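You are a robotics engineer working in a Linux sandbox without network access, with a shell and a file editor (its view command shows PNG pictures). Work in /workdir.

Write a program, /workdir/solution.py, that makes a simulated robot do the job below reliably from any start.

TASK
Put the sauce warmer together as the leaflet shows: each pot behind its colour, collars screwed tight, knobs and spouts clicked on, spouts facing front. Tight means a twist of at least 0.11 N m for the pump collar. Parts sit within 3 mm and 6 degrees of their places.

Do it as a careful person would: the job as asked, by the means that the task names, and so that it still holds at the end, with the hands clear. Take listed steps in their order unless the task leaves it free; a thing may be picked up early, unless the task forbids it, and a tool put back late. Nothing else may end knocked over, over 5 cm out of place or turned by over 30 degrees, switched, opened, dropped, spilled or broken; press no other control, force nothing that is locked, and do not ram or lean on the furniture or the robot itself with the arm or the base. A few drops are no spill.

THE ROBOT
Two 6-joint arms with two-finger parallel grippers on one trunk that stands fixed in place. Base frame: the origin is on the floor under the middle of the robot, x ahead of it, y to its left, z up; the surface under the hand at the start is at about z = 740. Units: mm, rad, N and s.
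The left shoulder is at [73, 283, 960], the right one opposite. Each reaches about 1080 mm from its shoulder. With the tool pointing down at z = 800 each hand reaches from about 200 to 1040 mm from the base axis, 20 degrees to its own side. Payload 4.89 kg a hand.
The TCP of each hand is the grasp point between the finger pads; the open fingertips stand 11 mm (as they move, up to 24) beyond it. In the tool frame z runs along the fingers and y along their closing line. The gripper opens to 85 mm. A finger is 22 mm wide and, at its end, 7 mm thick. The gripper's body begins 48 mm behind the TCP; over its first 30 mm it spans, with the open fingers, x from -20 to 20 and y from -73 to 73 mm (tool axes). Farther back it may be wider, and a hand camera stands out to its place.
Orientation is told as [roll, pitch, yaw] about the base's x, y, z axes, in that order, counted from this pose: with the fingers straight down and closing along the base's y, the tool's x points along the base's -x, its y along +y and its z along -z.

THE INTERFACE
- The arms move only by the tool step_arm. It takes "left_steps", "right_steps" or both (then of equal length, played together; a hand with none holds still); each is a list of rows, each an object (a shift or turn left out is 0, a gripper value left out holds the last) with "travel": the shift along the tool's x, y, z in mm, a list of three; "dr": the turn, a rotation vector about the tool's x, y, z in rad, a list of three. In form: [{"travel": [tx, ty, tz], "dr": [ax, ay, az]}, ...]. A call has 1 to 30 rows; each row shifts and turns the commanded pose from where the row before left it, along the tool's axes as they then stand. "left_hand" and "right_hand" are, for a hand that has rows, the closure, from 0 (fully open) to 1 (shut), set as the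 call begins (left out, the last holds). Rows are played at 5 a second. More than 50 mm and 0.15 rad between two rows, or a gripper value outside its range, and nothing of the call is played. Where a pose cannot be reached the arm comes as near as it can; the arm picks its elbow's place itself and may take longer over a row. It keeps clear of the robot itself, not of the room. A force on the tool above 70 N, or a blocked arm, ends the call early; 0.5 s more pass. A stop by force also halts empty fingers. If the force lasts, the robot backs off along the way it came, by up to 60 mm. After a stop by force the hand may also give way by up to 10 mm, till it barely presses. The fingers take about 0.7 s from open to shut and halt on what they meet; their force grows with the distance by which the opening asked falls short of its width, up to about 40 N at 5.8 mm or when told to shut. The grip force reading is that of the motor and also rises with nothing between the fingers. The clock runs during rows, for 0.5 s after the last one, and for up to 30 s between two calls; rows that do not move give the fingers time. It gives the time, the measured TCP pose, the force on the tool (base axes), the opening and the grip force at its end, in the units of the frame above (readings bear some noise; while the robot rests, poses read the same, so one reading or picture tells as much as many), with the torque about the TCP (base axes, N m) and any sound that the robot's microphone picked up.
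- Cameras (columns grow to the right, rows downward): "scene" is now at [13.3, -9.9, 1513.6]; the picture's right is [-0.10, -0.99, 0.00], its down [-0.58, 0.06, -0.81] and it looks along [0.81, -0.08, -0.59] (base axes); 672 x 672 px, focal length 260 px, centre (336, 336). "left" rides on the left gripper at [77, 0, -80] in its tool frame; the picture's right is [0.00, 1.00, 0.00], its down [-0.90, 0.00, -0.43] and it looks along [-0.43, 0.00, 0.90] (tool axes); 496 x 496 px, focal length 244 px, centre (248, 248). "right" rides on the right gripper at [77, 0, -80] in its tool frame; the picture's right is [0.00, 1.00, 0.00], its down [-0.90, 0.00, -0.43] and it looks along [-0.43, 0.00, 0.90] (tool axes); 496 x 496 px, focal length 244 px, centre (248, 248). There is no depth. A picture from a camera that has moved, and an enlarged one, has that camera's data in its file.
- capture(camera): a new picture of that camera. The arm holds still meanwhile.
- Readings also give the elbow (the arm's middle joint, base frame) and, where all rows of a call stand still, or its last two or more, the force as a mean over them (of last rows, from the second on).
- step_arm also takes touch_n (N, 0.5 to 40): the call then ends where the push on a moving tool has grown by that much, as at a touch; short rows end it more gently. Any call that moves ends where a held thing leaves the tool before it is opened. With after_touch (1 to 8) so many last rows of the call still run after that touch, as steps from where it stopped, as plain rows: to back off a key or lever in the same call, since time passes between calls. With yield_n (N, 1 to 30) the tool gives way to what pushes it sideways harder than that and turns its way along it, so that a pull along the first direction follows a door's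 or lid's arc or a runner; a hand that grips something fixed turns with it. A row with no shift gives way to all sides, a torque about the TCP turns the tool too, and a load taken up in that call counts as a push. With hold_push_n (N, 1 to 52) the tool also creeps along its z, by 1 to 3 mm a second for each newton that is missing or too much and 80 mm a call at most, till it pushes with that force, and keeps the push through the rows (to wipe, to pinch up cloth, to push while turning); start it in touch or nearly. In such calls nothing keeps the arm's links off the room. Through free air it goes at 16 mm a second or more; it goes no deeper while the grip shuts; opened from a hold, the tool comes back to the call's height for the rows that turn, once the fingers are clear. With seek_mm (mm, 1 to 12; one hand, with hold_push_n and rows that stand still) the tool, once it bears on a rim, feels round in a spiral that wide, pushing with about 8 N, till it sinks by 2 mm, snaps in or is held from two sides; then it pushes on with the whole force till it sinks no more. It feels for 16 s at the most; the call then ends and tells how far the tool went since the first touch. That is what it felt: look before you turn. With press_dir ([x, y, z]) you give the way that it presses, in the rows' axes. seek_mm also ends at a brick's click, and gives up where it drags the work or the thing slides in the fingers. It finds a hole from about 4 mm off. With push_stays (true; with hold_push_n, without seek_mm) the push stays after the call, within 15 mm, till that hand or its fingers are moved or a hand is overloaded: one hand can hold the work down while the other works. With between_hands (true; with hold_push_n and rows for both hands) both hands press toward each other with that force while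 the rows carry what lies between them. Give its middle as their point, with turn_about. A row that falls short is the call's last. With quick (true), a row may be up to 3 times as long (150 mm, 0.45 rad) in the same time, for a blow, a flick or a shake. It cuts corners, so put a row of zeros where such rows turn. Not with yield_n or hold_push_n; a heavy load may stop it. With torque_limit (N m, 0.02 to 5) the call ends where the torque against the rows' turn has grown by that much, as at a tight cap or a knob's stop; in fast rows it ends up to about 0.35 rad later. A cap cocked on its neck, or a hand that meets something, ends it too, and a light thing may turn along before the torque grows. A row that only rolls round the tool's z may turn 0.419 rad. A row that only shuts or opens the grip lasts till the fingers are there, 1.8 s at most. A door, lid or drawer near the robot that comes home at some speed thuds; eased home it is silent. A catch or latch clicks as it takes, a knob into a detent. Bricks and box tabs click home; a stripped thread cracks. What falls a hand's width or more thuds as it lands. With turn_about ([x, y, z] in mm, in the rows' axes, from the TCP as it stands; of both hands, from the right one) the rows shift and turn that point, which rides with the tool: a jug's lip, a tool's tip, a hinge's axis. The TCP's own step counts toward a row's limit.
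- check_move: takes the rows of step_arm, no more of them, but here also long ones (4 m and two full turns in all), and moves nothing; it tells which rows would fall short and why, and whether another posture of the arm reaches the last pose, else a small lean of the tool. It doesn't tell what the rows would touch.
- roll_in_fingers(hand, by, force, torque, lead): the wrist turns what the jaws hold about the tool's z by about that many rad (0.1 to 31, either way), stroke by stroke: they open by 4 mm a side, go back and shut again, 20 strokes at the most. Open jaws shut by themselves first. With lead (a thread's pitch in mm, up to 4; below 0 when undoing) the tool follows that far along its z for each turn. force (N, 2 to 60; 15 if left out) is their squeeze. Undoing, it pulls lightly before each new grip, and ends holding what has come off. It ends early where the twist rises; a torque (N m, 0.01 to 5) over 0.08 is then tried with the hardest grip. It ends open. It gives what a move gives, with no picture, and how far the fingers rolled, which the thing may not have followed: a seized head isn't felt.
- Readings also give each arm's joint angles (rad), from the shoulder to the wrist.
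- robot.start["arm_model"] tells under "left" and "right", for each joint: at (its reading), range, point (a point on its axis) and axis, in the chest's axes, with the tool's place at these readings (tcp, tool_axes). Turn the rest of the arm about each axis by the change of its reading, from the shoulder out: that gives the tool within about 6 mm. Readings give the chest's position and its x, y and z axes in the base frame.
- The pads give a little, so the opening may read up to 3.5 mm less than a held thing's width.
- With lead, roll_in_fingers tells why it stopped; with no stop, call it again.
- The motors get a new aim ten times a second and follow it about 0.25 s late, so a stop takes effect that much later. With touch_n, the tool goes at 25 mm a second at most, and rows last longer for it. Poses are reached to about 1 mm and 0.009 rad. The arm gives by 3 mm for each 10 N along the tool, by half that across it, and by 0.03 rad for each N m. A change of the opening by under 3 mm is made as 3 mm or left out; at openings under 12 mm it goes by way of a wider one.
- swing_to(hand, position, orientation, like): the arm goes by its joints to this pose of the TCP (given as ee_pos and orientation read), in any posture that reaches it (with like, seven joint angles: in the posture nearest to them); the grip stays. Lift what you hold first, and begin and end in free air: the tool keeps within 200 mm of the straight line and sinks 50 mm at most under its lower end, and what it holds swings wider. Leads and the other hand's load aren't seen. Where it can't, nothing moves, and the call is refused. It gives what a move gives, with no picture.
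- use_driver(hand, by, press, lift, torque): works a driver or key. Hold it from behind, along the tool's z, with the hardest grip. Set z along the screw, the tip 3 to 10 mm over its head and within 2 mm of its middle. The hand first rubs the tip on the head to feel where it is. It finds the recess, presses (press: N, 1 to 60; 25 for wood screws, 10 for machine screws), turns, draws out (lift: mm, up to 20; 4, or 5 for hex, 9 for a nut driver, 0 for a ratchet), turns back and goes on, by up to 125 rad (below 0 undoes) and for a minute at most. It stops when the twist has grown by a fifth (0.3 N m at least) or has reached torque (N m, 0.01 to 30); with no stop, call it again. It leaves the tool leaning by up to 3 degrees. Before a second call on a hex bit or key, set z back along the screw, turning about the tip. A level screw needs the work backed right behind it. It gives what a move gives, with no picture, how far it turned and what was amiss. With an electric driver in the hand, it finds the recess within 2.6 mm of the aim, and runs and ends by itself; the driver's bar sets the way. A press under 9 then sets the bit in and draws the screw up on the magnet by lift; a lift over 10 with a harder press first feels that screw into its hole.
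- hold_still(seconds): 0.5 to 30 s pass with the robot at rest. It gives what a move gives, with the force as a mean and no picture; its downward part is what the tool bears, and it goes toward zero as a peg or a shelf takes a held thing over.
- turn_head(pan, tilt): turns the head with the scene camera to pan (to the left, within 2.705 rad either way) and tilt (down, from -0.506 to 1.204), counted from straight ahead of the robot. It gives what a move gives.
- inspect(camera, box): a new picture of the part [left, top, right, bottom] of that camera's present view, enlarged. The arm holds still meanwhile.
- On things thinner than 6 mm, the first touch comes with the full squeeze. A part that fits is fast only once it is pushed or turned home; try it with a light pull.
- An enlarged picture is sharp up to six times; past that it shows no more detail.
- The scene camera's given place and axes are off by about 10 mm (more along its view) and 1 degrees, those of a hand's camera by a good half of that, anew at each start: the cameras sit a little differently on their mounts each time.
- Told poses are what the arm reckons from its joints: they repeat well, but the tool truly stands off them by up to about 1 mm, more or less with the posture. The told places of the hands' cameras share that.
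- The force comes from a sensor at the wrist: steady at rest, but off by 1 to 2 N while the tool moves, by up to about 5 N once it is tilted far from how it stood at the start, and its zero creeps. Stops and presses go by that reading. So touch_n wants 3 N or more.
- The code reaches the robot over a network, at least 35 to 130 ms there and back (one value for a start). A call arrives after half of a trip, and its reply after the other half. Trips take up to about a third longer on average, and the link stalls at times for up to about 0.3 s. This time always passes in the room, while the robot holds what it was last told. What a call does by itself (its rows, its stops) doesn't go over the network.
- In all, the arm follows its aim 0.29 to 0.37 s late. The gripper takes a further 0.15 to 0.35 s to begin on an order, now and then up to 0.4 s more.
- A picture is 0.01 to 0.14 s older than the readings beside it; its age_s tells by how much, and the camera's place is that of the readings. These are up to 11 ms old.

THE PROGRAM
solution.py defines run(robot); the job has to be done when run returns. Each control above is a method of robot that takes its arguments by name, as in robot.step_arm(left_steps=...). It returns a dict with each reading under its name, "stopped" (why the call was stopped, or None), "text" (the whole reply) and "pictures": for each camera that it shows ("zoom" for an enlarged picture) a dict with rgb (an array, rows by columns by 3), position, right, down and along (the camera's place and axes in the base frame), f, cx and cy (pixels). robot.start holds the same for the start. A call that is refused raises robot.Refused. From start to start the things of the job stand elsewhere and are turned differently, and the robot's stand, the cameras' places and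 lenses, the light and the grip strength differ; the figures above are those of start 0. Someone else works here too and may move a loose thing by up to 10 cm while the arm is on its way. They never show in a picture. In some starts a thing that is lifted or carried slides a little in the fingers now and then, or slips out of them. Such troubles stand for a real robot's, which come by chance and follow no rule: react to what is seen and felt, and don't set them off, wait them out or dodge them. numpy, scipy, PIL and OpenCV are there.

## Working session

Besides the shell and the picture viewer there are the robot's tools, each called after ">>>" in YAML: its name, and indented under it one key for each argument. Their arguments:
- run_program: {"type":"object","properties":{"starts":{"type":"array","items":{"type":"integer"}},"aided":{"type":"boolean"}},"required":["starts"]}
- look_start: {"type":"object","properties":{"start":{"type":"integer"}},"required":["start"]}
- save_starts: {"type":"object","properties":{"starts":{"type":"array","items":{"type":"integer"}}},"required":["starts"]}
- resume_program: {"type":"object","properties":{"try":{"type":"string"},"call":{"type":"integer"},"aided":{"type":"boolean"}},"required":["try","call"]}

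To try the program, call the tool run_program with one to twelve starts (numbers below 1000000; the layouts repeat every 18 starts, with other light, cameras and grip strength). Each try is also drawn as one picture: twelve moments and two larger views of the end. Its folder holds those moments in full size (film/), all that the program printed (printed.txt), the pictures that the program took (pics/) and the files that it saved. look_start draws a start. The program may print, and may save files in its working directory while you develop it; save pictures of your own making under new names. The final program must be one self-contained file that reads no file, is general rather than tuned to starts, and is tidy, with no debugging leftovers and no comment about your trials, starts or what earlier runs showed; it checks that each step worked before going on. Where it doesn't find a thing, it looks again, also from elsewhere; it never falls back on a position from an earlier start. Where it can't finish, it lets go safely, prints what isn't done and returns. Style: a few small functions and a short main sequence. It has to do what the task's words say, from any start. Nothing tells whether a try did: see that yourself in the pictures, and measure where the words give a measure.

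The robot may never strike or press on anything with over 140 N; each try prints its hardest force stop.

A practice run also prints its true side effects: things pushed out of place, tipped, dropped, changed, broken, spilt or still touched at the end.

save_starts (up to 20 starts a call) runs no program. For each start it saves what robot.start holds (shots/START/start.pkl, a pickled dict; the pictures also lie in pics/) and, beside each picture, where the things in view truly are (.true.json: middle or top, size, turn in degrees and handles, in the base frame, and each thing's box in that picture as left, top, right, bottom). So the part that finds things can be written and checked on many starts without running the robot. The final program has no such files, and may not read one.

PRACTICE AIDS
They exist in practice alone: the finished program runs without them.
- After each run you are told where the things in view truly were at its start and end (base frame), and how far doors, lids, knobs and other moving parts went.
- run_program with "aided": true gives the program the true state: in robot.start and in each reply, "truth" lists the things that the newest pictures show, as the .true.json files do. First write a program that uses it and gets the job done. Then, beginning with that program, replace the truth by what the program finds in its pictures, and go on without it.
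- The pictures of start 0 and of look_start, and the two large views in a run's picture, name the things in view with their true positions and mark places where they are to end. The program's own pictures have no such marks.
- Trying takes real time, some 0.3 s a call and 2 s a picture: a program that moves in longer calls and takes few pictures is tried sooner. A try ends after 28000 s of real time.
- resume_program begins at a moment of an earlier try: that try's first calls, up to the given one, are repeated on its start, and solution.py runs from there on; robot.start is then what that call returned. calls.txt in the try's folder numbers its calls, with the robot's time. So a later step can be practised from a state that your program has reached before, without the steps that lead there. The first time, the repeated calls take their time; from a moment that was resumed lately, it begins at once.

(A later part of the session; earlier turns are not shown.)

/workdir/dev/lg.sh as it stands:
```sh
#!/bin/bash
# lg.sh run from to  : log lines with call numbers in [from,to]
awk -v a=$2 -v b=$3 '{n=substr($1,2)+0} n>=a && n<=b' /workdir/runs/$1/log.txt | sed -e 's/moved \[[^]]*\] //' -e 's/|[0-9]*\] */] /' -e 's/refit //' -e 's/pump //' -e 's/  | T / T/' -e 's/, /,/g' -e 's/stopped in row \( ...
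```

```bash
cd /workdir; dev/lg.sh 021_start12 622 810 200 | grep -v "TRUTH review \(sauce\|brown\|orange\|body\|spring\|plunger\|collar\|knob\)" | cut -c1-170
```

```text
[622] . l 11 touch=4 [812.8,335.8,813.0] F [0.4,0.5,0.7] M 0.0 w 27.5 
[623] . l 1 hand=1.0 [812.9,335.8,812.9] F [0.5,0.0,0.8] M 0.0 w 8.9 
[624] . l 4 [812.5,336.0,843.3] F [0.8,0.6,-0.2] M 0.01 w 8.9 
[625] . l 3 [812.2,336.0,890.8] F [0.8,0.4,-0.3] M -0.01 w 8.9 
[625] DROP spout (811.8,335.9,841.9 y-4.8 l0.6)
[626] . l 3 hand=0.81 [804.8,329.9,890.0] F [0.3,0.0,0.7] M 0.01 w 15.9 heard: thud
[627] . l 1 hand=1.0 [804.8,329.9,890.2] F [0.3,0.4,0.7] M 0.0 w 0.0 
[627] !!! TROUBLE the fingers do not hold the spout
[627] > back_off 
[628] . l 1 hand=0.81 [804.8,329.9,890.1] F [0.3,0.3,0.8] M 0.0 w 15.9 
[629] . l 5 [804.5,329.7,930.4] F [0.2,0.6,0.1] M -0.01 w 15.9 
[630] . l 19 [382.0,600.7,1055.2] F [0.1,0.1,-0.2] M 0.0 w 15.9 
[631] TRUTH review spout [668.0,337.0,748.0] [734.0,763.0] y -50.0 l 105
[631] TRUTH review spout [778.0,-262.0,785.0] [764.0,806.0] y -84.0 l 0
[631] > review 
[632] housing 190 (873.7,31.0,739.8 y12.6 l0.1) q0.99 Td(0.7,-0.9,-1.8) y13 l0
[633] draining block 191 (808.3,283.8,740.0 y-4.7 l0.1) q0.77 
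[634] draining block 192 (797.4,-208.5,740.1 y5.6 l0.2) q0.75 
[635] spout 193 (802.5,-260.3,764.1 y5.8 l0.2) q0.91 Td(-0.8,-0.9,-1.4) y6 l0
[636] knob 194 (724.8,-113.1,739.8 y-0.6 l0.2) q0.99 Td(-0.1,-1.1,-0.5) y-55 l0
[637] knob 195 (727.1,213.9,739.8 y0.7 l0.2) q0.97 Td(0.2,-1.1,-0.5) y23 l0
[637] > take_stock 
[645] sights [196,197,198,199,200,201,202,203]
[645] gather spout [0.32]
[646] > hunt 
[646] spot_fallen spout 204 head [801. 330.] 26s (660.1,302.2,754.9 y123.7 l108.9) Td(-22.7,-12.6,24.8) y40 l105
[647] . l 16 [629.2,300.9,900.9] F [0.8,1.0,0.8] M -0.02 w 15.9 
[649] . l 16 [635.5,339.4,901.8] F [0.6,-0.3,1.3] M -0.01 w 15.9 
[650] see_around spout 205 (661.8,303.9,753.2 y-139.0 l104.7) q0.86 Td(0.9,-2.2,0.1) y40 l105
[650] > install spout left
[650] > pick_up left cost 2.6 tilt 0.63 world -1.20 w18 at [ 0.  2. 10.] yaw 2.28 spin None (661.8,303.9,753.2 y-139.0 l104.7)
[651] . l 1 hand=0.55 [635.5,339.4,901.9] F [0.8,-0.3,1.1] M -0.01 w 38.1 
[652] . l 30 [639.1,330.6,897.2] F [1.1,-0.5,3.0] M -0.13 w 38.1 
[653] . l 9 [640.0,328.6,854.4] F [0.7,-0.4,5.1] M -0.02 w 38.1 
[654] spout 206 (661.9,303.5,753.4 y-138.9 l104.7) q0.75 Td(0.9,-2.6,0.3) y40 l105
[655] . l 4 [640.8,328.0,794.7] F [1.0,-0.6,5.8] M -0.05 w 38.1 
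[656] spout 207 (661.9,303.5,753.7 y-138.8 l104.7) q0.81 Td(0.9,-2.6,0.6) y40 l105
[657] . l 2 [640.8,327.9,794.8] F [1.0,-0.2,5.5] M -0.09 w 38.1 
[658] . l 13 touch=4 [640.5,329.3,762.3] F [0.8,-0.7,5.5] M -0.03 w 38.1 
[659] . l 1 hand=1.0 [640.5,329.3,762.4] F [1.1,-0.7,5.6] M -0.03 w 18.1 
[660] . l 4 [640.1,329.1,792.2] F [1.0,-0.5,4.6] M -0.07 w 18.1 
[660] > set_down 
[661] . l 30 [742.3,-40.4,914.2] F [0.5,0.0,0.8] M 0.0 w 18.1 
[662] . l 15 [785.5,-195.5,832.7] F [0.9,-0.4,2.8] M -0.01 w 18.1 
[663] see_held spout 208 (794.9,-209.2,802.6 y35.0 l0.1) q0.82 Td(0.0,-0.8,-1.8) y35 l1
[664] draining block 209 (798.3,-208.9,739.9 y5.6 l0.4) q0.90 
[665] . l 4 [788.8,-195.4,805.1] F [0.7,-0.2,2.8] M -0.02 w 18.1 
[666] . l 6 touch=3 [788.7,-195.3,790.2] F [1.6,-0.3,3.4] M -0.08 w 18.1 
[667] . l 2 [788.8,-195.6,791.3] F [1.6,0.4,2.9] M -0.12 w 18.1 
[668] . l 1 hand=0.55 [788.8,-195.6,791.4] F [1.7,-0.1,3.2] M -0.1 w 38.1 
[669] . l 4 [772.8,-174.3,828.3] F [1.7,-0.6,3.4] M -0.09 w 38.1 
[670] . l 30 [379.9,600.7,1051.3] F [0.6,0.2,0.6] M 0.01 w 38.1 
[671] . r 19 [777.7,-241.4,897.0] F [0.2,-0.1,-0.5] M 0.02 w 53.7 
[673] . r 16 [764.5,-195.9,897.7] F [1.3,0.2,-0.1] M -0.02 w 53.7 
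[674] see_around spout 210 (798.8,-204.6,745.9 y41.1 l15.4) q0.39 Td(-4.6,6.9,-2.7) y55 l30
[674] > pick_up right cost 0.7 tilt 0.25 world 0.25 w9 at [-0.  0. 28.] yaw 0.10 spin 0.0 (802.5,-260.3,764.1 y5.8 l0.2)
[675] . r 1 hand=0.67 [764.5,-196.0,897.8] F [1.1,0.1,0.2] M -0.02 w 27.5 
[676] . r 10 [796.1,-259.9,903.7] F [0.1,0.2,-0.3] M 0.01 w 27.5 
[677] spout 211 (803.1,-260.2,764.1 y5.6 l0.2) q0.89 Td(-0.3,-0.7,-1.4) y6 l0
[678] . r 4 [796.9,-261.1,843.1] F [0.2,-0.1,-0.4] M 0.04 w 27.5 
[679] spout 212 (802.8,-260.5,764.1 y5.6 l0.2) q0.86 Td(-0.5,-1.0,-1.4) y6 l0
[680] . r 2 [797.0,-260.1,843.6] F [0.4,-0.2,0.3] M 0.02 w 27.5 
[681] . r 11 touch=4 [796.5,-260.0,815.1] F [0.2,0.1,0.3] M 0.01 w 27.5 
[682] . r 1 hand=1.0 [796.5,-260.1,815.1] F [0.2,-0.3,0.3] M 0.02 w 8.9 
[683] . r 4 [796.6,-260.4,845.3] F [0.3,0.0,-0.5] M 0.0 w 0.0 row4 the held thing left the tool
[683] !!! TROUBLE the fingers do not hold the spout
[683] > back_off 
[684] . r 1 hand=0.81 [796.6,-260.4,845.2] F [0.4,0.0,-0.4] M 0.0 w 15.9 
[685] . r 5 [796.5,-260.0,885.4] F [0.5,-0.1,-0.1] M 0.01 w 15.9 
[686] . r 20 [379.5,-599.5,1053.5] F [0.4,0.8,-0.3] M 0.02 w 15.9 
[687] TRUTH review spout [781.0,-231.0,761.0] [725.0,797.0] y -36.0 l 31
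[687] TRUTH review spout [787.0,-262.0,775.0] [736.0,813.0] y -86.0 l 78
[687] > review 
[688] housing 213 (873.7,31.1,739.8 y12.6 l0.1) q0.99 Td(0.7,-0.9,-1.8) y13 l0
[689] draining block 214 (808.3,283.8,740.0 y-4.7 l0.1) q0.77 
[690] draining block 215 (797.6,-208.8,739.8 y5.6 l0.2) q0.81 
[691] knob 216 (724.9,-113.1,739.8 y-0.8 l0.2) q0.98 Td(-0.1,-1.1,-0.6) y-55 l0
[692] knob 217 (727.1,213.9,739.8 y0.9 l0.2) q0.97 Td(0.2,-1.1,-0.6) y23 l0
[692] > take_stock 
[700] sights [218,219,220,221,222,223,224,225]
[700] gather spout [0.42,0.31]
[701] > hunt 
[701] spot_fallen spout 226 head [ 797. -261.] 27s (788.4,-207.4,767.5 y45.0 l22.9) Td(-14.6,1.6,14.5) y54 l31
[702] . r 19 [765.9,-245.1,915.5] F [0.2,-0.4,-1.0] M 0.04 w 15.9 
[704] . r 16 [750.8,-198.9,914.7] F [0.2,-0.8,-0.1] M 0.04 w 15.9 
[705] see_around spout 227 (797.6,-202.8,753.6 y52.8 l34.6) q0.59 Td(0.7,0.5,-3.4) y54 l31
[706] . r 17 [749.9,-179.7,901.3] F [0.2,-0.3,0.3] M 0.02 w 15.9 
[708] . r 16 [731.2,-133.7,901.3] F [0.8,0.2,-0.1] M -0.01 w 15.9 
[709] see_around spout 228 (786.9,-162.2,739.6 y88.7 l40.2) q0.31 Td(-7.9,45.5,-4.2) y54 l31
[710] . r 10 [733.4,-192.6,985.7] F [0.3,0.2,-0.2] M -0.01 w 15.9 
[711] > hunt 
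[711] spot_fallen spout 229 hand [ 744. -189.] 27s (793.0,-205.5,767.5 y56.3 l22.9) Td(-5.2,-0.3,14.5) y54 l31
[712] . r 10 [771.5,-244.1,913.2] F [0.8,-0.1,-0.2] M 0.05 w 15.9 
[714] . r 16 [757.2,-198.5,914.5] F [0.5,-0.1,0.3] M 0.03 w 15.9 
[715] see_around spout 230 (798.4,-204.0,755.9 y53.5 l32.9) q0.76 Td(0.5,-0.1,-1.7) y54 l31
[716] . r 16 [772.5,-197.5,915.9] F [0.7,-0.1,-1.3] M 0.05 w 15.9 
[718] . r 16 [756.5,-150.8,916.5] F [0.3,0.0,0.2] M 0.02 w 15.9 
[719] see_around spout 231 (783.3,-160.1,775.7 y91.5 l141.7) q0.37 Td(22.3,49.2,2.0) y54 l31
[720] . r 21 [379.5,-598.8,1054.0] F [1.3,0.1,0.3] M 0.03 w 15.9 
[721] > hunt 
[721] spot_fallen spout 232 head [ 700. -340.] 26s (791.0,-207.0,767.5 y45.0 l22.9) Td(-12.0,2.0,14.5) y54 l31
[722] . r 19 [767.6,-245.4,915.2] F [0.5,-0.5,-0.8] M 0.05 w 15.9 
[724] . r 16 [753.6,-198.6,913.8] F [1.6,-0.8,0.2] M 0.01 w 15.9 
[725] see_around spout 233 (798.2,-205.5,760.9 y51.4 l30.4) q0.60 Td(-2.4,0.3,3.8) y54 l31
[726] . r 16 [771.7,-288.1,934.5] F [0.7,0.8,-0.8] M 0.03 w 15.9 
[728] . r 16 [760.4,-241.7,935.9] F [0.8,-1.0,0.2] M 0.04 w 15.9 
[729] see_around spout 234 (812.3,-259.9,794.7 y5.3 l78.2) q0.91 Td(1.1,-0.2,-1.2) y4 l78
[729] > install spout left
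[729] > pick_up right cost 2.0 tilt 0.32 world 0.30 w9 at [ 3.  1. 25.] yaw 1.24 spin None (797.6,-202.8,753.6 y52.8 l34.6)
[730] . r 1 hand=0.66 [760.4,-241.7,935.9] F [0.8,-1.2,0.3] M 0.04 w 28.9 
[731] . r 19 [795.9,-220.4,887.3] F [0.8,-0.4,0.3] M 0.06 w 28.9 
[732] spout 235 (797.3,-201.7,753.7 y55.4 l34.6) q0.66 Td(1.7,1.0,-3.3) y54 l31
[733] . r 4 [796.2,-220.5,827.4] F [0.7,-0.5,-0.3] M 0.05 w 28.9 
[734] spout 236 (797.2,-201.4,753.7 y55.0 l34.6) q0.60 Td(1.4,1.4,-3.3) y54 l31
[735] . r 2 [796.2,-219.4,827.5] F [0.6,-1.0,-0.2] M 0.06 w 28.9 
[736] . r 11 touch=4 [795.8,-218.8,798.8] F [0.9,-0.1,-0.1] M 0.06 w 28.9 
[737] . r 1 hand=1.0 [795.8,-218.8,799.0] F [1.5,-0.6,0.6] M 0.07 w 9.7 
[738] . r 4 [795.5,-219.0,828.5] F [0.6,-0.4,-0.8] M 0.04 w 9.7 
[738] > set_down 
[739] . r 19 [805.3,-200.3,846.6] F [1.1,-0.4,0.9] M 0.01 w 9.7 
[740] see_held spout 237 (797.5,-210.8,801.2 y5.5 l3.8) q0.85 Td(0.2,-1.0,-3.0) y6 l5
[741] . l 26 [740.2,-70.9,991.5] F [0.4,0.3,2.4] M -0.04 w 38.1 
[742] see_held2 spout 238 (796.6,-211.0,802.6 y5.8 l4.6) q0.85 Td(-0.2,-0.0,-1.0) y6 l5
[743] draining block 239 (797.2,-208.4,739.8 y6.4 l0.2) q0.90 
[744] . r 4 [804.3,-201.6,815.9] F [1.1,0.0,0.7] M 0.03 w 9.7 
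[745] . r 7 touch=3 [804.3,-200.6,800.4] F [1.0,-0.1,0.4] M 0.01 w 9.7 
[746] . r 1 hand=0.66 [804.5,-201.2,800.5] F [1.1,-0.4,0.8] M 0.02 w 29.2 
[747] . r 4 [811.3,-192.4,843.9] F [1.7,-0.5,0.5] M -0.03 w 29.2 
[748] . l 26 [379.8,599.5,1055.3] F [0.7,0.2,-0.1] M 0.0 w 38.1 
[749] . r 14 [776.8,-238.8,901.1] F [0.6,-0.4,0.5] M 0.05 w 29.2 
[751] . r 16 [761.1,-192.1,900.8] F [1.0,-1.0,-0.2] M 0.05 w 29.2 
[752] see_around spout 240 (798.9,-208.8,745.5 y8.9 l10.6) q0.52 Td(0.6,0.0,-0.0) y11 l16
[752] > pick_up right cost 1.9 tilt 0.63 world 0.75 w9 at [-31.   1.  32.] yaw 0.21 spin None (812.3,-259.9,794.7 y5.3 l78.2)
[753] . r 1 hand=0.66 [761.1,-192.1,900.8] F [1.0,-1.1,-0.4] M 0.05 w 29.2 
[754] . r 14 [759.4,-265.2,906.3] F [0.2,-0.5,0.4] M 0.04 w 29.2 
[755] spout 241 (812.4,-259.6,794.8 y7.8 l78.2) q0.69 Td(1.3,0.1,-1.2) y5 l78
[756] . r 4 [759.0,-267.7,847.6] F [0.6,-1.3,0.3] M 0.12 w 29.2 
[757] spout 242 (813.1,-258.9,794.7 y8.9 l78.2) q0.70 Td(2.1,0.3,-1.2) y5 l78
[758] . r 2 [760.9,-267.7,846.7] F [0.2,-1.1,0.2] M 0.09 w 29.2 
[759] . r 21 touch=4 [760.2,-267.4,788.9] F [0.2,-0.7,0.1] M 0.06 w 29.2 
[760] . r 1 hand=1.0 [760.2,-267.5,788.9] F [1.0,-0.7,-0.3] M 0.06 w 8.9 
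[761] . r 4 [760.2,-267.3,818.2] F [-0.2,-1.0,-2.2] M 0.07 w 8.9 
[761] > set_down 
[762] . r 30 [803.4,-224.7,925.0] F [0.6,-0.6,0.4] M 0.01 w 8.9 
[763] . r 8 [810.5,-216.3,850.7] F [0.7,-0.3,1.4] M 0.0 w 8.9 
[764] see_held spout 243 (796.0,-207.8,800.1 y141.5 l0.3) q0.68 Td(-0.1,-0.5,-1.3) y142 l0
[765] . l 26 [845.2,-28.8,949.8] F [-0.1,-0.4,2.2] M 0.0 w 38.1 
[766] see_held2 spout 244 (795.5,-207.5,800.3 y141.8 l0.2) q0.76 Td(-0.6,-0.2,-1.1) y141 l0
[767] draining block 245 (788.9,-199.7,739.8 y6.2 l0.2) q0.39 
[767] !!! TROUBLE the draining block is not where it was
[767] > back_off 
[768] . l 1 hand=0.36 [845.3,-28.6,949.8] F [-0.1,-0.3,2.1] M 0.01 w 54.0 
[769] . l 5 [845.6,-28.6,989.4] F [0.2,-0.5,1.1] M -0.04 w 54.0 
[770] . r 5 [811.0,-216.3,890.8] F [0.6,-0.8,0.1] M 0.01 w 8.9 
[770] > set_down 
[770] !!! TROUBLE there is no place for the spout
[770] > back_off 
[771] . l 1 hand=0.36 [845.6,-28.6,989.4] F [0.5,-0.6,0.9] M -0.07 w 54.0 
[772] . l 5 [845.5,-28.6,1029.2] F [0.3,-0.4,1.6] M -0.03 w 54.0 
[773] . r 5 [811.2,-216.5,930.7] F [0.6,-0.7,0.8] M 0.02 w 8.9 
[773] > set_down 
[773] !!! TROUBLE there is no place for the spout
[773] > back_off 
[774] . l 1 hand=0.36 [845.5,-28.6,1029.3] F [0.1,-0.4,1.8] M -0.02 w 54.0 
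[775] . l 5 [845.3,-28.6,1069.5] F [0.5,-0.7,2.1] M -0.08 w 54.0 
[776] . r 5 [810.9,-216.6,970.7] F [0.7,-0.9,0.8] M 0.02 w 0.0 heard: thud; row5 the held thing left the tool
[776] > set_down 
[776] !!! TROUBLE there is no place for the spout
[776] > back_off 
[777] . l 1 hand=0.36 [845.4,-28.5,1069.4] F [0.5,-0.6,1.7] M -0.08 w 54.0 
[778] . l 5 [844.2,-28.0,1088.7] F [0.0,-1.0,1.7] M -0.03 w 54.0 left hand out of reach,approached as far as the arm can: row 3 (row 3: joint 3 at its end (1 is at the sh
[779] . r 1 hand=0.81 [811.0,-216.5,970.7] F [0.5,-1.1,0.5] M 0.05 w 15.9 
[780] . r 5 [810.7,-216.2,1010.8] F [0.6,-0.4,0.6] M -0.01 w 15.9 
[781] . l 26 [379.5,599.3,1054.1] F [0.6,0.2,0.0] M 0.01 w 54.0 
[782] . r 28 [380.6,-599.5,1053.6] F [0.8,-0.5,0.2] M 0.04 w 15.9 
[783] TRUTH review spout [739.0,-248.0,764.0] [741.0,787.0] y -85.0 l 4
[783] TRUTH review spout [849.0,-195.0,748.0] [734.0,763.0] y 105.0 l 105
[783] > review 
[784] housing 246 (873.7,31.1,739.8 y12.6 l0.1) q1.00 Td(0.7,-0.9,-1.8) y13 l0
[785] draining block 247 (808.3,283.8,740.1 y-4.7 l0.1) q0.76 
[786] spout 248 (798.1,-210.9,745.5 y7.0 l10.6) q0.66 Td(30.6,33.8,-4.0) y5 l4
[787] knob 249 (724.9,-113.1,739.7 y-1.0 l0.3) q0.99 Td(-0.0,-1.1,-0.6) y-55 l0
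[788] knob 250 (727.2,213.9,739.8 y1.1 l0.2) q0.94 Td(0.2,-1.1,-0.6) y23 l0
[788] > take_stock 
[796] sights [251,252,253,254,255,256,257,258]
[796] gather draining block [0.9,0.63,0.4,0.4]
[796] gather spout [0.29]
[797] > hunt 
[797] spot_fallen spout 259 head [ 800. -211.] 28s (732.1,-249.4,746.4 y-157.5 l45.8) Td(-3.4,0.0,14.3) y5 l4
[798] . r 17 [708.8,-281.6,901.5] F [0.6,-0.6,-0.3] M 0.07 w 15.9 
[800] . r 16 [696.5,-235.5,901.7] F [1.1,-0.4,0.3] M 0.03 w 15.9 
[801] see_around spout 260 (713.6,-241.8,742.6 y-174.2 l14.9) q0.52 Td(-0.5,3.7,-1.3) y5 l4
[801] > install spout left
[801] > pick_up right cost 0.6 tilt 0.75 world 0.77 w9 at [ 0. -0. 32.] yaw 0.11 spin None (713.6,-241.8,742.6 y-174.2 l14.9)
[802] . r 1 hand=0.67 [696.5,-235.5,901.8] F [0.9,-0.5,-0.1] M 0.04 w 28.1 
[803] . r 18 [695.6,-262.7,877.7] F [-0.1,-0.7,0.5] M 0.04 w 28.1 
[804] spout 261 (715.1,-241.5,742.6 y-174.3 l14.9) q0.47 Td(1.0,3.8,-1.2) y5 l4
[804] !!! TROUBLE the spout is not where it was
[804] > back_off 
[805] . r 1 hand=0.48 [695.6,-262.7,877.7] F [0.0,-0.7,0.4] M 0.04 w 44.0 
[806] . r 5 [694.8,-262.2,917.5] F [0.2,-0.5,-0.5] M 0.02 w 44.0 
[807] . r 18 [380.6,-598.9,1054.2] F [1.4,0.1,0.2] M 0.04 w 44.0 
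[808] TRUTH review spout [739.0,-248.0,764.0] [741.0,787.0] y -85.0 l 4
[808] TRUTH review spout [849.0,-195.0,748.0] [734.0,763.0] y 105.0 l 105
[808] > review 
[809] housing 262 (873.7,31.1,739.9 y12.6 l0.1) q1.00 Td(0.7,-0.9,-1.8) y13 l0
[810] draining block 263 (808.2,283.8,740.1 y-4.7 l0.1) q0.77 
```

```bash
cd /workdir; for d in runs/*/; do n=$(grep -c "left the tool" $d/log.txt 2>/dev/null); p=$(grep -c "> pick_up" $d/log.txt 2>/dev/null); echo -n "$(basename $d):$n/$p  "; done; echo; grep -H "left the tool" runs/*/log.txt | cut -c1-220; ls runs/021_start12 | head -20; head -c 1500 runs/021_start12/calls.txt
```

```text
002_start0:/  003_start0:/  004_start0:0/0  005_start0:1/0  006_start0:0/0  007_start0:0/0  008_start0:0/0  009_start0:0/0  010_start0:0/0  011_start18:/  011_start19:/  011_start20:/  011_start21:/  011_start22:/  011_start23:/  011_start24:/  011_start25:/  011_start26:/  012_start0:0/0  012_start9:0/0  013_start0:0/4  013_start9:0/14  014_start0:0/14  014_start17:0/9  014_start2:0/15  014_start4:2/18  015_start11:0/1  015_start17:0/9  015_start4:0/3  015_start5:0/2  016_start11:0/14  016_start17:0/20  016_start4:0/15  016_start5:0/16  017_start1:0/14  017_start17:0/15  017_start3:0/14  017_start5:0/16  018_start10:0/14  018_start6:0/14  018_start7:0/15  018_start8:0/14  019_start12:0/6  019_start13:0/7  019_start14:0/18  019_start15:0/1  020_start0:0/14  020_start16:0/14  020_start2:0/14  020_start9:0/2  021_start12:3/24  021_start13:3/14  021_start14:0/7  021_start15:0/11  
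runs/005_start0/log.txt:r go[833.4, 85.0, 936.0] 61.4 [833.5, 70.2, 936.9] [0.0, -0.297, 0.612] [0.1, -0.3, 0.1] [0.02, 0.0, 0.02] 0.0 31.8 stopped=stopped in row 11 (right hand): the held thing left the tool; the comman
runs/014_start4/log.txt:[162|336]    . r 19 [906.0, -411.9, 949.2] F [0.1, 0.0, -0.3] M -0.03 w 0.0 stopped in row 4 (right hand): the held thing left the tool
runs/014_start4/log.txt:[449|933]    . r 4 [784.8, -304.0, 824.1] F [0.6, 0.1, 0.0] M -0.02 w 0.0 stopped in row 4 (right hand): the held thing left the tool
runs/021_start12/log.txt:[71|140]    . l 16 [891.6, 196.0, 976.3] F [0.8, 0.2, 1.7] M -0.03 w 0.0 heard: thud; stopped in row 6 (left hand): the held thing left the tool
runs/021_start12/log.txt:[683|1349]    . r 4 [796.6, -260.4, 845.3] F [0.3, 0.0, -0.5] M 0.0 w 0.0 stopped in row 4 (right hand): the held thing left the tool
runs/021_start12/log.txt:[776|1606]    . r 5 [810.9, -216.6, 970.7] F [0.7, -0.9, 0.8] M 0.02 w 0.0 heard: thud; stopped in row 5 (right hand): the held thing left the tool
runs/021_start13/log.txt:[89|194]    . l 4 [958.0, 365.4, 898.3] F [0.2, 1.3, 0.4] M -0.05 w 0.0 stopped in row 4 (left hand): the held thing left the tool
runs/021_start13/log.txt:[137|288]    . l 4 [955.4, 356.2, 897.2] F [0.7, 1.6, -1.0] M -0.04 w 0.0 stopped in row 4 (left hand): the held thing left the tool
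runs/021_start13/log.txt:[390|764]    . r 25 [758.7, -307.1, 940.2] F [0.4, 0.3, -0.4] M 0.04 w 0.0 stopped in row 5 (right hand): the held thing left the tool
calls.txt
film
film.png
log.txt
pics
printed.txt
solution.py
state_119.pkl
state_164.pkl
state_189.pkl
state_248.pkl
state_306.pkl
state_32.pkl
state_326.pkl
state_350.pkl
state_436.pkl
state_60.pkl
state_614.pkl
v
1 1.1 s turn_head
2 1.2 s capture
3 5.2 s step_arm
4 9.3 s step_arm
5 9.3 s inspect
6 16.9 s step_arm
7 16.9 s inspect
8 20.1 s step_arm
9 20.1 s inspect
10 23.9 s step_arm
11 24.0 s inspect
12 27.7 s step_arm
13 27.8 s inspect
14 33.6 s step_arm
15 39.3 s step_arm
16 39.3 s inspect
17 42.5 s step_arm
18 42.5 s inspect
19 46.2 s step_arm
20 46.3 s inspect
21 50.0 s step_arm
22 50.1 s inspect
23 56.5 s step_arm
24 56.5 s inspect
25 57.0 s inspect
26 57.0 s inspect
27 57.2 s inspect
28 57.3 s inspect
29 57.4 s inspect
30 57.5 s inspect
31 57.6 s inspect
32 57.7 s inspect
33 73.3 s inspect
34 73.4 s inspect
35 74.1 s inspect
36 74.2 s inspect
37 75.9 s step_arm
38 81.2 s step_arm
39 81.3 s inspect
40 82.9 s step_arm
41 82.9 s inspect
42 84.1 s step_arm
43 87.6 s step_arm
44 88.9 s step_arm
45 90.4 s step_arm
46 94.3 s step_arm
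47 94.4 s inspect
48 99.3 s step_arm
49 99.3 s inspect
50 100.8 s inspect
51 100.9 s inspect
52 101.0 s inspect
53 102.6 s step_arm
54 103.7 s step_arm
55 109.7 s step_arm
56 111.6 s step_arm
57 112.9 s step_arm
58 114.8 s step_arm
59 116.5 s step_arm
60 116.5 s inspect
61 118.9 s step_arm
62 125.0 s step_arm
63 128.3 s step_arm
64 128.3 s inspect
65 129.9 s step_arm
66 130.0 s inspect
67 131.2 s step_arm
68 134.7 s step_arm
69 136.1 s step_arm
70 137.6 s step_arm
71 139.5 s step_arm
72 140.8 s step_arm
73 142.4 s step_arm
74 147.8 s step_arm
75 147.9 s capture
76 148.0 s inspect
77 148.1 s inspect
78 148.4 s inspect
79 148.8 s inspect
80 149.0 s inspect
8
```

```bash
cd /workdir; dev/lg.sh 021_start13 305 470 200 | grep -v "TRUTH review \(sauce\|brown\|orange\|body\|spring\|spout\|collar\|knob\)" | grep -v "^\[[0-9]*\] \(collar\|knob\|spout\|housing\)" | cut -c1-170
```

```text
[305] . r 2 [760.3,-307.4,869.4] F [-0.1,-0.2,0.0] M 0.04 w 34.4 
[306] . r 15 touch=4 [760.0,-307.5,828.6] F [0.1,-0.1,0.1] M 0.05 w 34.4 
[307] . r 1 hand=1.0 [760.0,-307.5,828.6] F [0.2,0.0,0.3] M 0.04 w 9.6 
[308] . r 4 [759.9,-307.7,858.3] F [0.0,0.2,-1.0] M 0.01 w 9.6 
[309] . r 2 [759.9,-307.7,886.5] F [0.1,0.2,-0.8] M 0.02 w 9.6 
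[309] DROP plunger (766.6,-307.1,801.8 y-8.5 l0.1)
[310] . r 5 hand=0.8 [778.3,-283.8,892.2] F [-0.3,-0.4,-0.3] M 0.03 w 17.6 
[311] . r 1 hand=1.0 [778.2,-283.8,892.1] F [-0.2,-0.3,0.0] M 0.03 w 0.0 
[311] !!! TROUBLE the fingers do not hold the plunger
[311] > back_off 
[312] . r 1 hand=0.81 [778.2,-283.9,892.1] F [-0.2,-0.2,0.0] M 0.01 w 16.0 
[313] . r 5 [778.2,-283.8,932.1] F [-0.1,-0.3,-0.1] M 0.01 w 16.0 
[314] . r 19 [379.2,-599.8,1052.2] F [-0.7,0.2,0.3] M 0.0 w 16.0 
[315] TRUTH review plunger [835.0,33.0,874.0] [832.0,917.0] y -88.0 l 0
[315] TRUTH review plunger [731.0,-326.0,765.0] [732.0,799.0] y -41.0 l 121
[315] > review 
[317] draining block 121 (764.7,-311.5,739.8 y-7.1 l0.4) q0.69 
[318] draining block 122 (714.5,266.4,740.1 y13.3 l0.2) q0.82 
[324] > take_stock 
[332] sights [129,130,131,132,133,134,135,136]
[332] gather plunger [0.33,0.18]
[333] > hunt 
[333] spot_fallen plunger 137 head [ 781. -284.] 5s (742.7,-306.1,805.2 y-135.0 l137.5) Td(-8.6,-0.4,8.9) y49 l121
[334] . r 16 [702.4,-349.6,902.4] F [-0.3,0.1,0.2] M 0.02 w 16.0 
[336] . r 16 [698.0,-304.1,900.5] F [0.0,-1.2,-0.2] M 0.05 w 16.0 
[337] see_around plunger 138 (743.1,-302.6,807.1 y-127.4 l141.1) q0.36 Td(-3.5,1.7,9.0) y49 l121
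[338] . r 16 [696.7,-380.4,902.1] F [-0.4,0.5,0.4] M 0.0 w 16.0 
[340] . r 16 [692.6,-333.7,901.4] F [-0.3,-1.0,0.3] M 0.05 w 16.0 
[341] see_around plunger 139 (709.1,-341.0,816.2 y-60.1 l141.6) q0.58 Td(-6.2,-36.3,17.9) y49 l121
[341] > install plunger right
[341] > pick_up right cost 2.3 tilt 1.57 world -0.90 w20 at [ 5.  1. 14.] yaw -0.94 spin None (709.1,-341.0,816.2 y-60.1 l141.6)
[342] . r 1 hand=0.53 [692.6,-333.6,901.4] F [-0.5,-1.0,0.3] M 0.05 w 40.0 
[343] . r 15 [722.5,-360.1,920.1] F [-0.3,2.5,0.2] M 0.13 w 40.0 
[344] plunger 140 (720.5,-346.2,816.2 y-57.8 l141.6) q0.35 Td(6.0,-40.8,17.9) y49 l121
[344] !!! TROUBLE the plunger is not where it was
[344] > back_off 
[345] . r 1 hand=0.36 [722.5,-360.1,920.1] F [-0.4,2.3,0.3] M 0.11 w 54.1 
[346] . r 5 [722.6,-360.0,960.5] F [-0.3,3.1,-0.1] M 0.15 w 54.1 
[347] . r 19 [380.5,-601.2,1053.8] F [0.0,0.2,0.6] M 0.0 w 54.1 
[348] TRUTH review plunger [835.0,33.0,874.0] [832.0,917.0] y -88.0 l 0
[348] TRUTH review plunger [731.0,-326.0,765.0] [732.0,799.0] y -41.0 l 121
[348] > review 
[350] draining block 142 (765.1,-309.7,739.7 y-6.9 l0.5) q0.71 
[351] draining block 143 (714.5,266.5,740.1 y13.4 l0.2) q0.81 
[357] > take_stock 
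[365] sights [150,151,152,153,154,155,156,157]
[365] gather plunger [0.28,0.21]
[366] > hunt 
[366] spot_fallen plunger 158 head [ 724. -361.] 4s (740.4,-304.9,805.2 y-135.0 l137.5) Td(-10.9,0.8,8.9) y49 l121
[367] . r 16 [701.3,-349.7,897.1] F [0.3,0.2,0.1] M 0.03 w 54.1 
[369] . r 16 [695.1,-302.5,898.1] F [-0.3,-0.8,0.1] M 0.05 w 54.1 
[370] see_around plunger 159 (773.1,-319.1,772.8 y-162.6 l113.1) q0.40 Td(5.1,-5.7,-8.9) y49 l121
[371] . r 17 [718.8,-292.7,897.2] F [0.0,0.6,0.3] M 0.03 w 54.1 
[373] . r 16 [709.3,-246.4,897.3] F [-0.1,-0.9,0.3] M 0.05 w 54.1 
[374] see_around plunger 160 (762.5,-236.9,750.9 y-125.9 l68.9) q0.34 Td(7.5,57.6,1.2) y49 l121
[375] . r 19 [377.8,-598.0,1054.7] F [-0.1,-0.1,0.6] M 0.01 w 54.1 
[376] > hunt 
[376] spot_fallen plunger 161 head [ 700. -340.] 5s (740.8,-305.2,805.2 y-135.0 l137.5) Td(-10.5,0.5,8.9) y49 l121
[377] . r 16 [701.6,-349.4,897.6] F [0.2,0.3,0.8] M 0.01 w 54.1 
[379] . r 16 [695.7,-303.6,897.0] F [0.1,-1.5,0.2] M 0.06 w 54.1 
[380] see_around plunger 162 (760.4,-310.6,784.0 y-149.1 l120.4) q0.58 Td(-2.9,-2.0,-2.5) y49 l121
[380] > install plunger right
[380] > pick_up right cost 2.0 tilt 1.65 world 0.45 w20 at [ 5. -0. -3.] yaw 0.49 spin None (760.4,-310.6,784.0 y-149.1 l120.4)
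[381] . r 1 hand=0.53 [695.7,-303.7,897.1] F [0.1,-1.5,0.2] M 0.06 w 40.0 
[382] . r 15 [755.9,-312.0,893.5] F [0.9,0.7,0.3] M 0.04 w 40.0 
[383] plunger 163 (764.8,-308.4,784.2 y-149.1 l120.4) q0.92 Td(1.5,0.1,-2.3) y49 l121
[384] . r 4 [759.1,-310.4,833.2] F [0.0,0.5,0.3] M 0.03 w 40.0 
[385] plunger 164 (765.5,-308.1,784.3 y-149.2 l120.4) q0.85 Td(2.2,0.6,-2.2) y49 l121
[386] . r 2 [760.8,-310.8,833.1] F [0.6,0.5,0.3] M 0.03 w 40.0 
[387] . r 12 touch=4 [759.8,-311.0,803.4] F [0.4,0.4,0.3] M 0.03 w 40.0 
[388] . r 1 hand=1.0 [759.8,-311.0,803.4] F [0.5,0.2,0.1] M 0.03 w 19.2 
[389] . r 4 [759.8,-310.8,833.0] F [0.6,0.4,-0.4] M 0.03 w 19.2 
[389] > set_down 
[390] . r 25 [758.7,-307.1,940.2] F [0.4,0.3,-0.4] M 0.04 w 0.0 row5 the held thing left the tool
[390] !!! TROUBLE the fingers do not hold the plunger
[390] > back_off 
[391] . r 1 hand=0.81 [758.8,-306.9,940.1] F [0.3,0.3,-0.3] M 0.02 w 16.0 
[392] . r 5 [758.4,-306.6,980.3] F [0.8,0.2,-0.1] M 0.04 w 16.0 
[393] . r 18 [379.4,-600.0,1053.6] F [0.0,0.1,0.9] M 0.0 w 16.0 
[394] TRUTH review plunger [835.0,33.0,874.0] [832.0,917.0] y -88.0 l 0
[394] TRUTH review plunger [761.0,-305.0,786.0] [744.0,829.0] y -53.0 l 180
[394] > review 
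[396] draining block 166 (765.5,-309.6,739.5 y-6.8 l0.6) q0.70 
[397] draining block 167 (714.5,266.5,740.1 y13.4 l0.3) q0.83 
[403] > take_stock 
[411] sights [174,175,176,177,178,179,180,181]
[411] gather plunger [0.28,0.19]
[412] > hunt 
[412] spot_fallen plunger 182 head [ 735. -321.] 5s (736.0,-247.2,795.2 y-56.3 l108.9) Td(-2.7,24.4,-4.5) y37 l180
[413] . r 17 [737.9,-304.5,905.1] F [0.0,0.7,0.3] M 0.01 w 16.0 
[415] . r 16 [729.8,-258.7,904.1] F [-0.1,-1.0,0.2] M 0.03 w 16.0 
[416] see_around plunger 183 (724.5,-296.9,799.0 y10.6 l141.6) q0.30 Td(-10.6,13.1,-20.3) y37 l180
[417] . r 16 [717.5,-292.1,901.7] F [0.0,0.5,0.3] M 0.02 w 16.0 
[419] . r 16 [708.7,-246.5,901.2] F [-0.4,-0.8,-0.1] M 0.06 w 16.0 
[420] see_around plunger 184 (760.9,-268.7,737.4 y-134.4 l47.5) q0.44 Td(-21.6,13.4,-19.9) y37 l180
[421] . r 19 [378.5,-598.8,1056.3] F [-0.2,0.3,-0.1] M 0.01 w 16.0 
[422] > hunt 
[422] spot_fallen plunger 185 head [ 700. -340.] 5s (735.3,-247.0,795.2 y-56.3 l108.9) Td(-3.4,24.6,-4.5) y37 l180
[423] . r 17 [736.4,-303.5,905.0] F [-0.2,0.6,0.6] M 0.01 w 16.0 
[425] . r 16 [729.3,-258.7,903.5] F [-0.3,-0.9,0.2] M 0.04 w 16.0 
[426] see_around plunger 186 (713.4,-289.0,806.3 y-14.7 l136.9) q0.25 Td(-19.3,9.4,-10.7) y37 l180
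[427] . r 16 [707.6,-272.7,901.1] F [0.2,0.7,0.1] M 0.03 w 16.0 
[429] . r 16 [696.5,-226.2,901.4] F [0.0,-0.5,0.1] M 0.03 w 16.0 
[430] see_around plunger 187 (762.6,-280.4,734.7 y126.5 l43.4) q0.36 Td(-18.5,45.8,-20.4) y37 l180
[431] . r 10 [710.5,-247.1,973.8] F [-0.3,-0.1,-0.6] M 0.03 w 16.0 
[432] > hunt 
[432] spot_fallen plunger 188 hand [ 723. -245.] 5s (754.8,-237.0,795.2 y-101.3 l108.9) Td(-14.1,28.6,-4.5) y37 l180
[433] . r 10 [729.2,-301.2,903.9] F [-0.3,1.0,0.7] M 0.01 w 16.0 
[435] . r 16 [720.1,-252.8,903.4] F [-0.5,-1.1,0.4] M 0.05 w 16.0 
[436] see_around plunger 189 (760.0,-306.1,786.2 y63.4 l110.7) q0.37 Td(18.0,33.8,-14.8) y37 l180
[437] . r 16 [720.9,-345.6,904.3] F [-0.2,0.8,0.3] M 0.01 w 16.0 
[439] . r 16 [715.8,-298.8,903.7] F [-0.2,-0.6,0.3] M 0.04 w 16.0 
[440] see_around plunger 190 (737.4,-355.8,787.5 y75.7 l112.0) q0.40 Td(-14.4,-12.5,-14.4) y37 l180
[441] . r 9 [710.9,-462.3,973.3] F [-0.4,-0.2,0.0] M 0.02 w 16.0 
[442] > hunt 
[442] spot_fallen plunger 191 hand [ 723. -465.] 4s (747.7,-318.6,849.1 y0.0 l180.0) Td(-13.3,-13.6,20.6) y37 l180
[443] . r 12 [725.8,-344.6,930.5] F [0.1,0.1,-0.2] M 0.03 w 16.0 
[445] . r 16 [722.4,-297.2,931.5] F [-0.1,-0.5,0.5] M 0.02 w 16.0 
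[446] see_around plunger 192 (727.5,-339.7,833.6 y35.4 l139.6) q0.32 Td(-10.8,-19.1,15.2) y37 l180
[447] . r 16 [719.5,-370.4,903.7] F [0.0,0.6,0.4] M 0.01 w 16.0 
[449] . r 16 [716.5,-323.4,903.8] F [-0.7,-1.0,0.2] M 0.06 w 16.0 
[450] see_around plunger 193 (742.0,-379.6,779.9 y80.8 l106.3) q0.44 Td(-12.2,-34.4,-18.0) y37 l180
[451] . r 11 [951.3,-244.9,973.0] F [-0.2,0.1,0.0] M 0.02 w 16.0 
[452] > hunt 
[452] spot_fallen plunger 194 hand [ 963. -245.] 4s (844.0,-160.8,849.3 y22.5 l108.9) Td(46.2,-178.5,-38.5) y2 l0
[453] . r 11 [862.9,-175.7,958.7] F [0.3,0.5,0.2] M 0.02 w 16.0 
[455] . r 16 [850.0,-130.2,957.5] F [-0.2,-0.5,0.2] M 0.02 w 16.0 
[456] see_around plunger 195 (877.9,-119.2,811.4 y-55.8 l25.2) q0.31 Td(54.5,-166.1,-24.2) y2 l0
[457] . r 16 [917.8,-145.8,978.8] F [-0.5,0.3,0.1] M -0.01 w 16.0 
[459] . r 16 [903.7,-99.8,980.1] F [-0.1,-0.5,0.5] M 0.03 w 16.0 
[460] see_around plunger 196 (921.2,-124.3,876.9 y72.0 l135.5) q0.31 Td(96.3,-129.3,-27.4) y2 l0
[461] . r 25 [377.7,-597.7,1056.0] F [-0.2,-0.2,0.6] M -0.01 w 16.0 
[462] > hunt 
[462] spot_fallen plunger 197 head [ 980. -340.] 4s (1144.2,-412.0,743.8 y168.7 l22.9) Td(367.0,-103.8,-3.0) y37 l180
[463] . r 23 [1060.8,-475.8,895.9] F [1.2,1.8,-0.7] M 0.01 w 16.0 
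[465] . r 16 [1062.5,-339.6,899.3] F [-0.2,-2.1,0.2] M 0.17 w 16.0 
[466] see_around plunger 198 (1099.5,-401.3,805.5 y-10.4 l137.7) q0.34 Td(366.0,-103.9,-12.0) y37 l180
[467] . r 18 [1010.7,-477.2,902.8] F [0.6,1.3,0.1] M 0.02 w 16.0 
[469] . r 16 [1014.4,-379.8,901.7] F [-0.3,-2.0,0.3] M 0.12 w 16.0 
[470] see_around plunger 199 (1054.2,-390.8,781.4 y-65.8 l113.3) q0.42 Td(308.9,-121.5,-21.4) y37 l180
```

```bash
cd /workdir; cat dev/show.py; cat dev/falls.py; cat dev/lib.py; OMP_NUM_THREADS=1 python3 dev/show.py 6 260 021_start13 138 139 162 183 189 192
```

```text
exec(open('/workdir/dev/lib.py').read())
SH={s.name:s for s in (HOUSING,POT,BODY,SPRING,PLUNGER,COLLAR,SPOUT,KNOB,BLOCK,LEAFLET)}
def load(run,n):
    d=pickle.load(open(glob.glob(f'/workdir/runs/{run}/v/{int(n):03d}.pkl')[0],'rb')); vs=[]
    for v in d['views']:
        vs.append(View(dict(rgb=cv2.imdecode(v['png'],1),f=v['f'],cx=v['centre'][0]+.5,cy=v['centre'][1]+.5),v['camera'],[Thing(SH.get(n) or Shape('hand',boxes=b),p) for n,b,p in v['blockers']]))
    return d,vs,SH[d['shape']]
if __name__=='__main__':
    cols,size=int(sys.argv[1]),int(sys.argv[2]); ims=[]
    for a in sys.argv[3:]:
        if '_' in a: run=a; continue
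        d,vs,sh=load(run,a)
        for v in vs:
            v.blockers=[b for b in v.blockers if not(b.shape is sh and apart(b.pose,d['pose'])<8)]
            im=draw(v,sh,d['pose']) if d['tag']!='sight' else v.rgb[...,::-1].astype('u1')
            im=np.ascontiguousarray(im[::-1,::-1] if v.eye[2]<1400 else im); cv2.putText(im,f"{a} {d['tag']} {sh.name}",(4,20),0,.7,(0,255,255),2); ims.append(im)
    mont(ims,'/workdir/dev/m.png',cols,size)
exec(open('/workdir/dev/show.py').read().split("if __name__")[0])
def unpack(v): return View(dict(rgb=cv2.imdecode(v['png'],1),f=v['f'],cx=v['centre'][0]+.5,cy=v['centre'][1]+.5),v['camera'],[Thing(SH.get(n) or Shape('hand',boxes=b),p) for n,b,p in v['blockers']])
def falls():
    for f in sorted(glob.glob('/workdir/runs/*/fall_*.pkl'), key=lambda f:(f.split('/')[-2],int(f.split('_')[-1][:-4]))):
        d=pickle.load(open(f,'rb'))
        if d['truth']['centre'][2]<700: continue
        d['name']=f.split('/')[-2].replace('_start','s')+'/'+f.split('_')[-1][:-4]; d['views']=[unpack(v) for v in d['views']]; d['shape']=SH[d['shape']]
        d['things']=[Thing(SH[n],p) for n,p in d['things']]; d['c']=np.array(d['truth']['centre'])
        yield d
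def centre_of(shape,pose): return apply(pose,(-25.5 if shape is SPOUT else 0,0,shape.cloud[:,2].max()/2))
if __name__=='__main__':
    ims=[]
    for d in falls():
        if d['name'] not in sys.argv[3:] and len(sys.argv)>3: continue
        for k in map(int,sys.argv[1].split(',')):
            v=d['views'][k]; im=np.ascontiguousarray(v.rgb[...,::-1].astype('u1')); cv2.circle(im,tuple(v.project(d['c']).astype(int)),4,(0,255,0),1)
            im=np.ascontiguousarray(im[::-1,::-1] if v.eye[2]<1400 else im); cv2.putText(im,d['name'],(4,20),0,.7,(0,255,255),2); ims.append(im)
    mont(ims,'/workdir/dev/m.png',int(sys.argv[2].split('x')[0]),int(sys.argv[2].split('x')[1]))
import sys,pickle,time,glob,json
exec(''.join(open(f).read() for f in sorted(glob.glob('/workdir/src/[a-z]_*.py'))))
sys.path.insert(0,'/workdir/dev'); from mont import mont
np.set_printoptions(precision=1,suppress=True,linewidth=200)
def draw(v,shape,pose,col=(0,255,0),im=None,k=1):
    if im is None: im=cv2.resize(v.rgb[...,::-1].astype('u1'),None,fx=k,fy=k,interpolation=cv2.INTER_CUBIC)
    P=visible_edges(v,shape,pose,shape.step)[0]
    for u in v.project(P): cv2.circle(im,tuple(np.round((u+.5)*k-.5).astype(int)),1,col,-1)
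    return im
```

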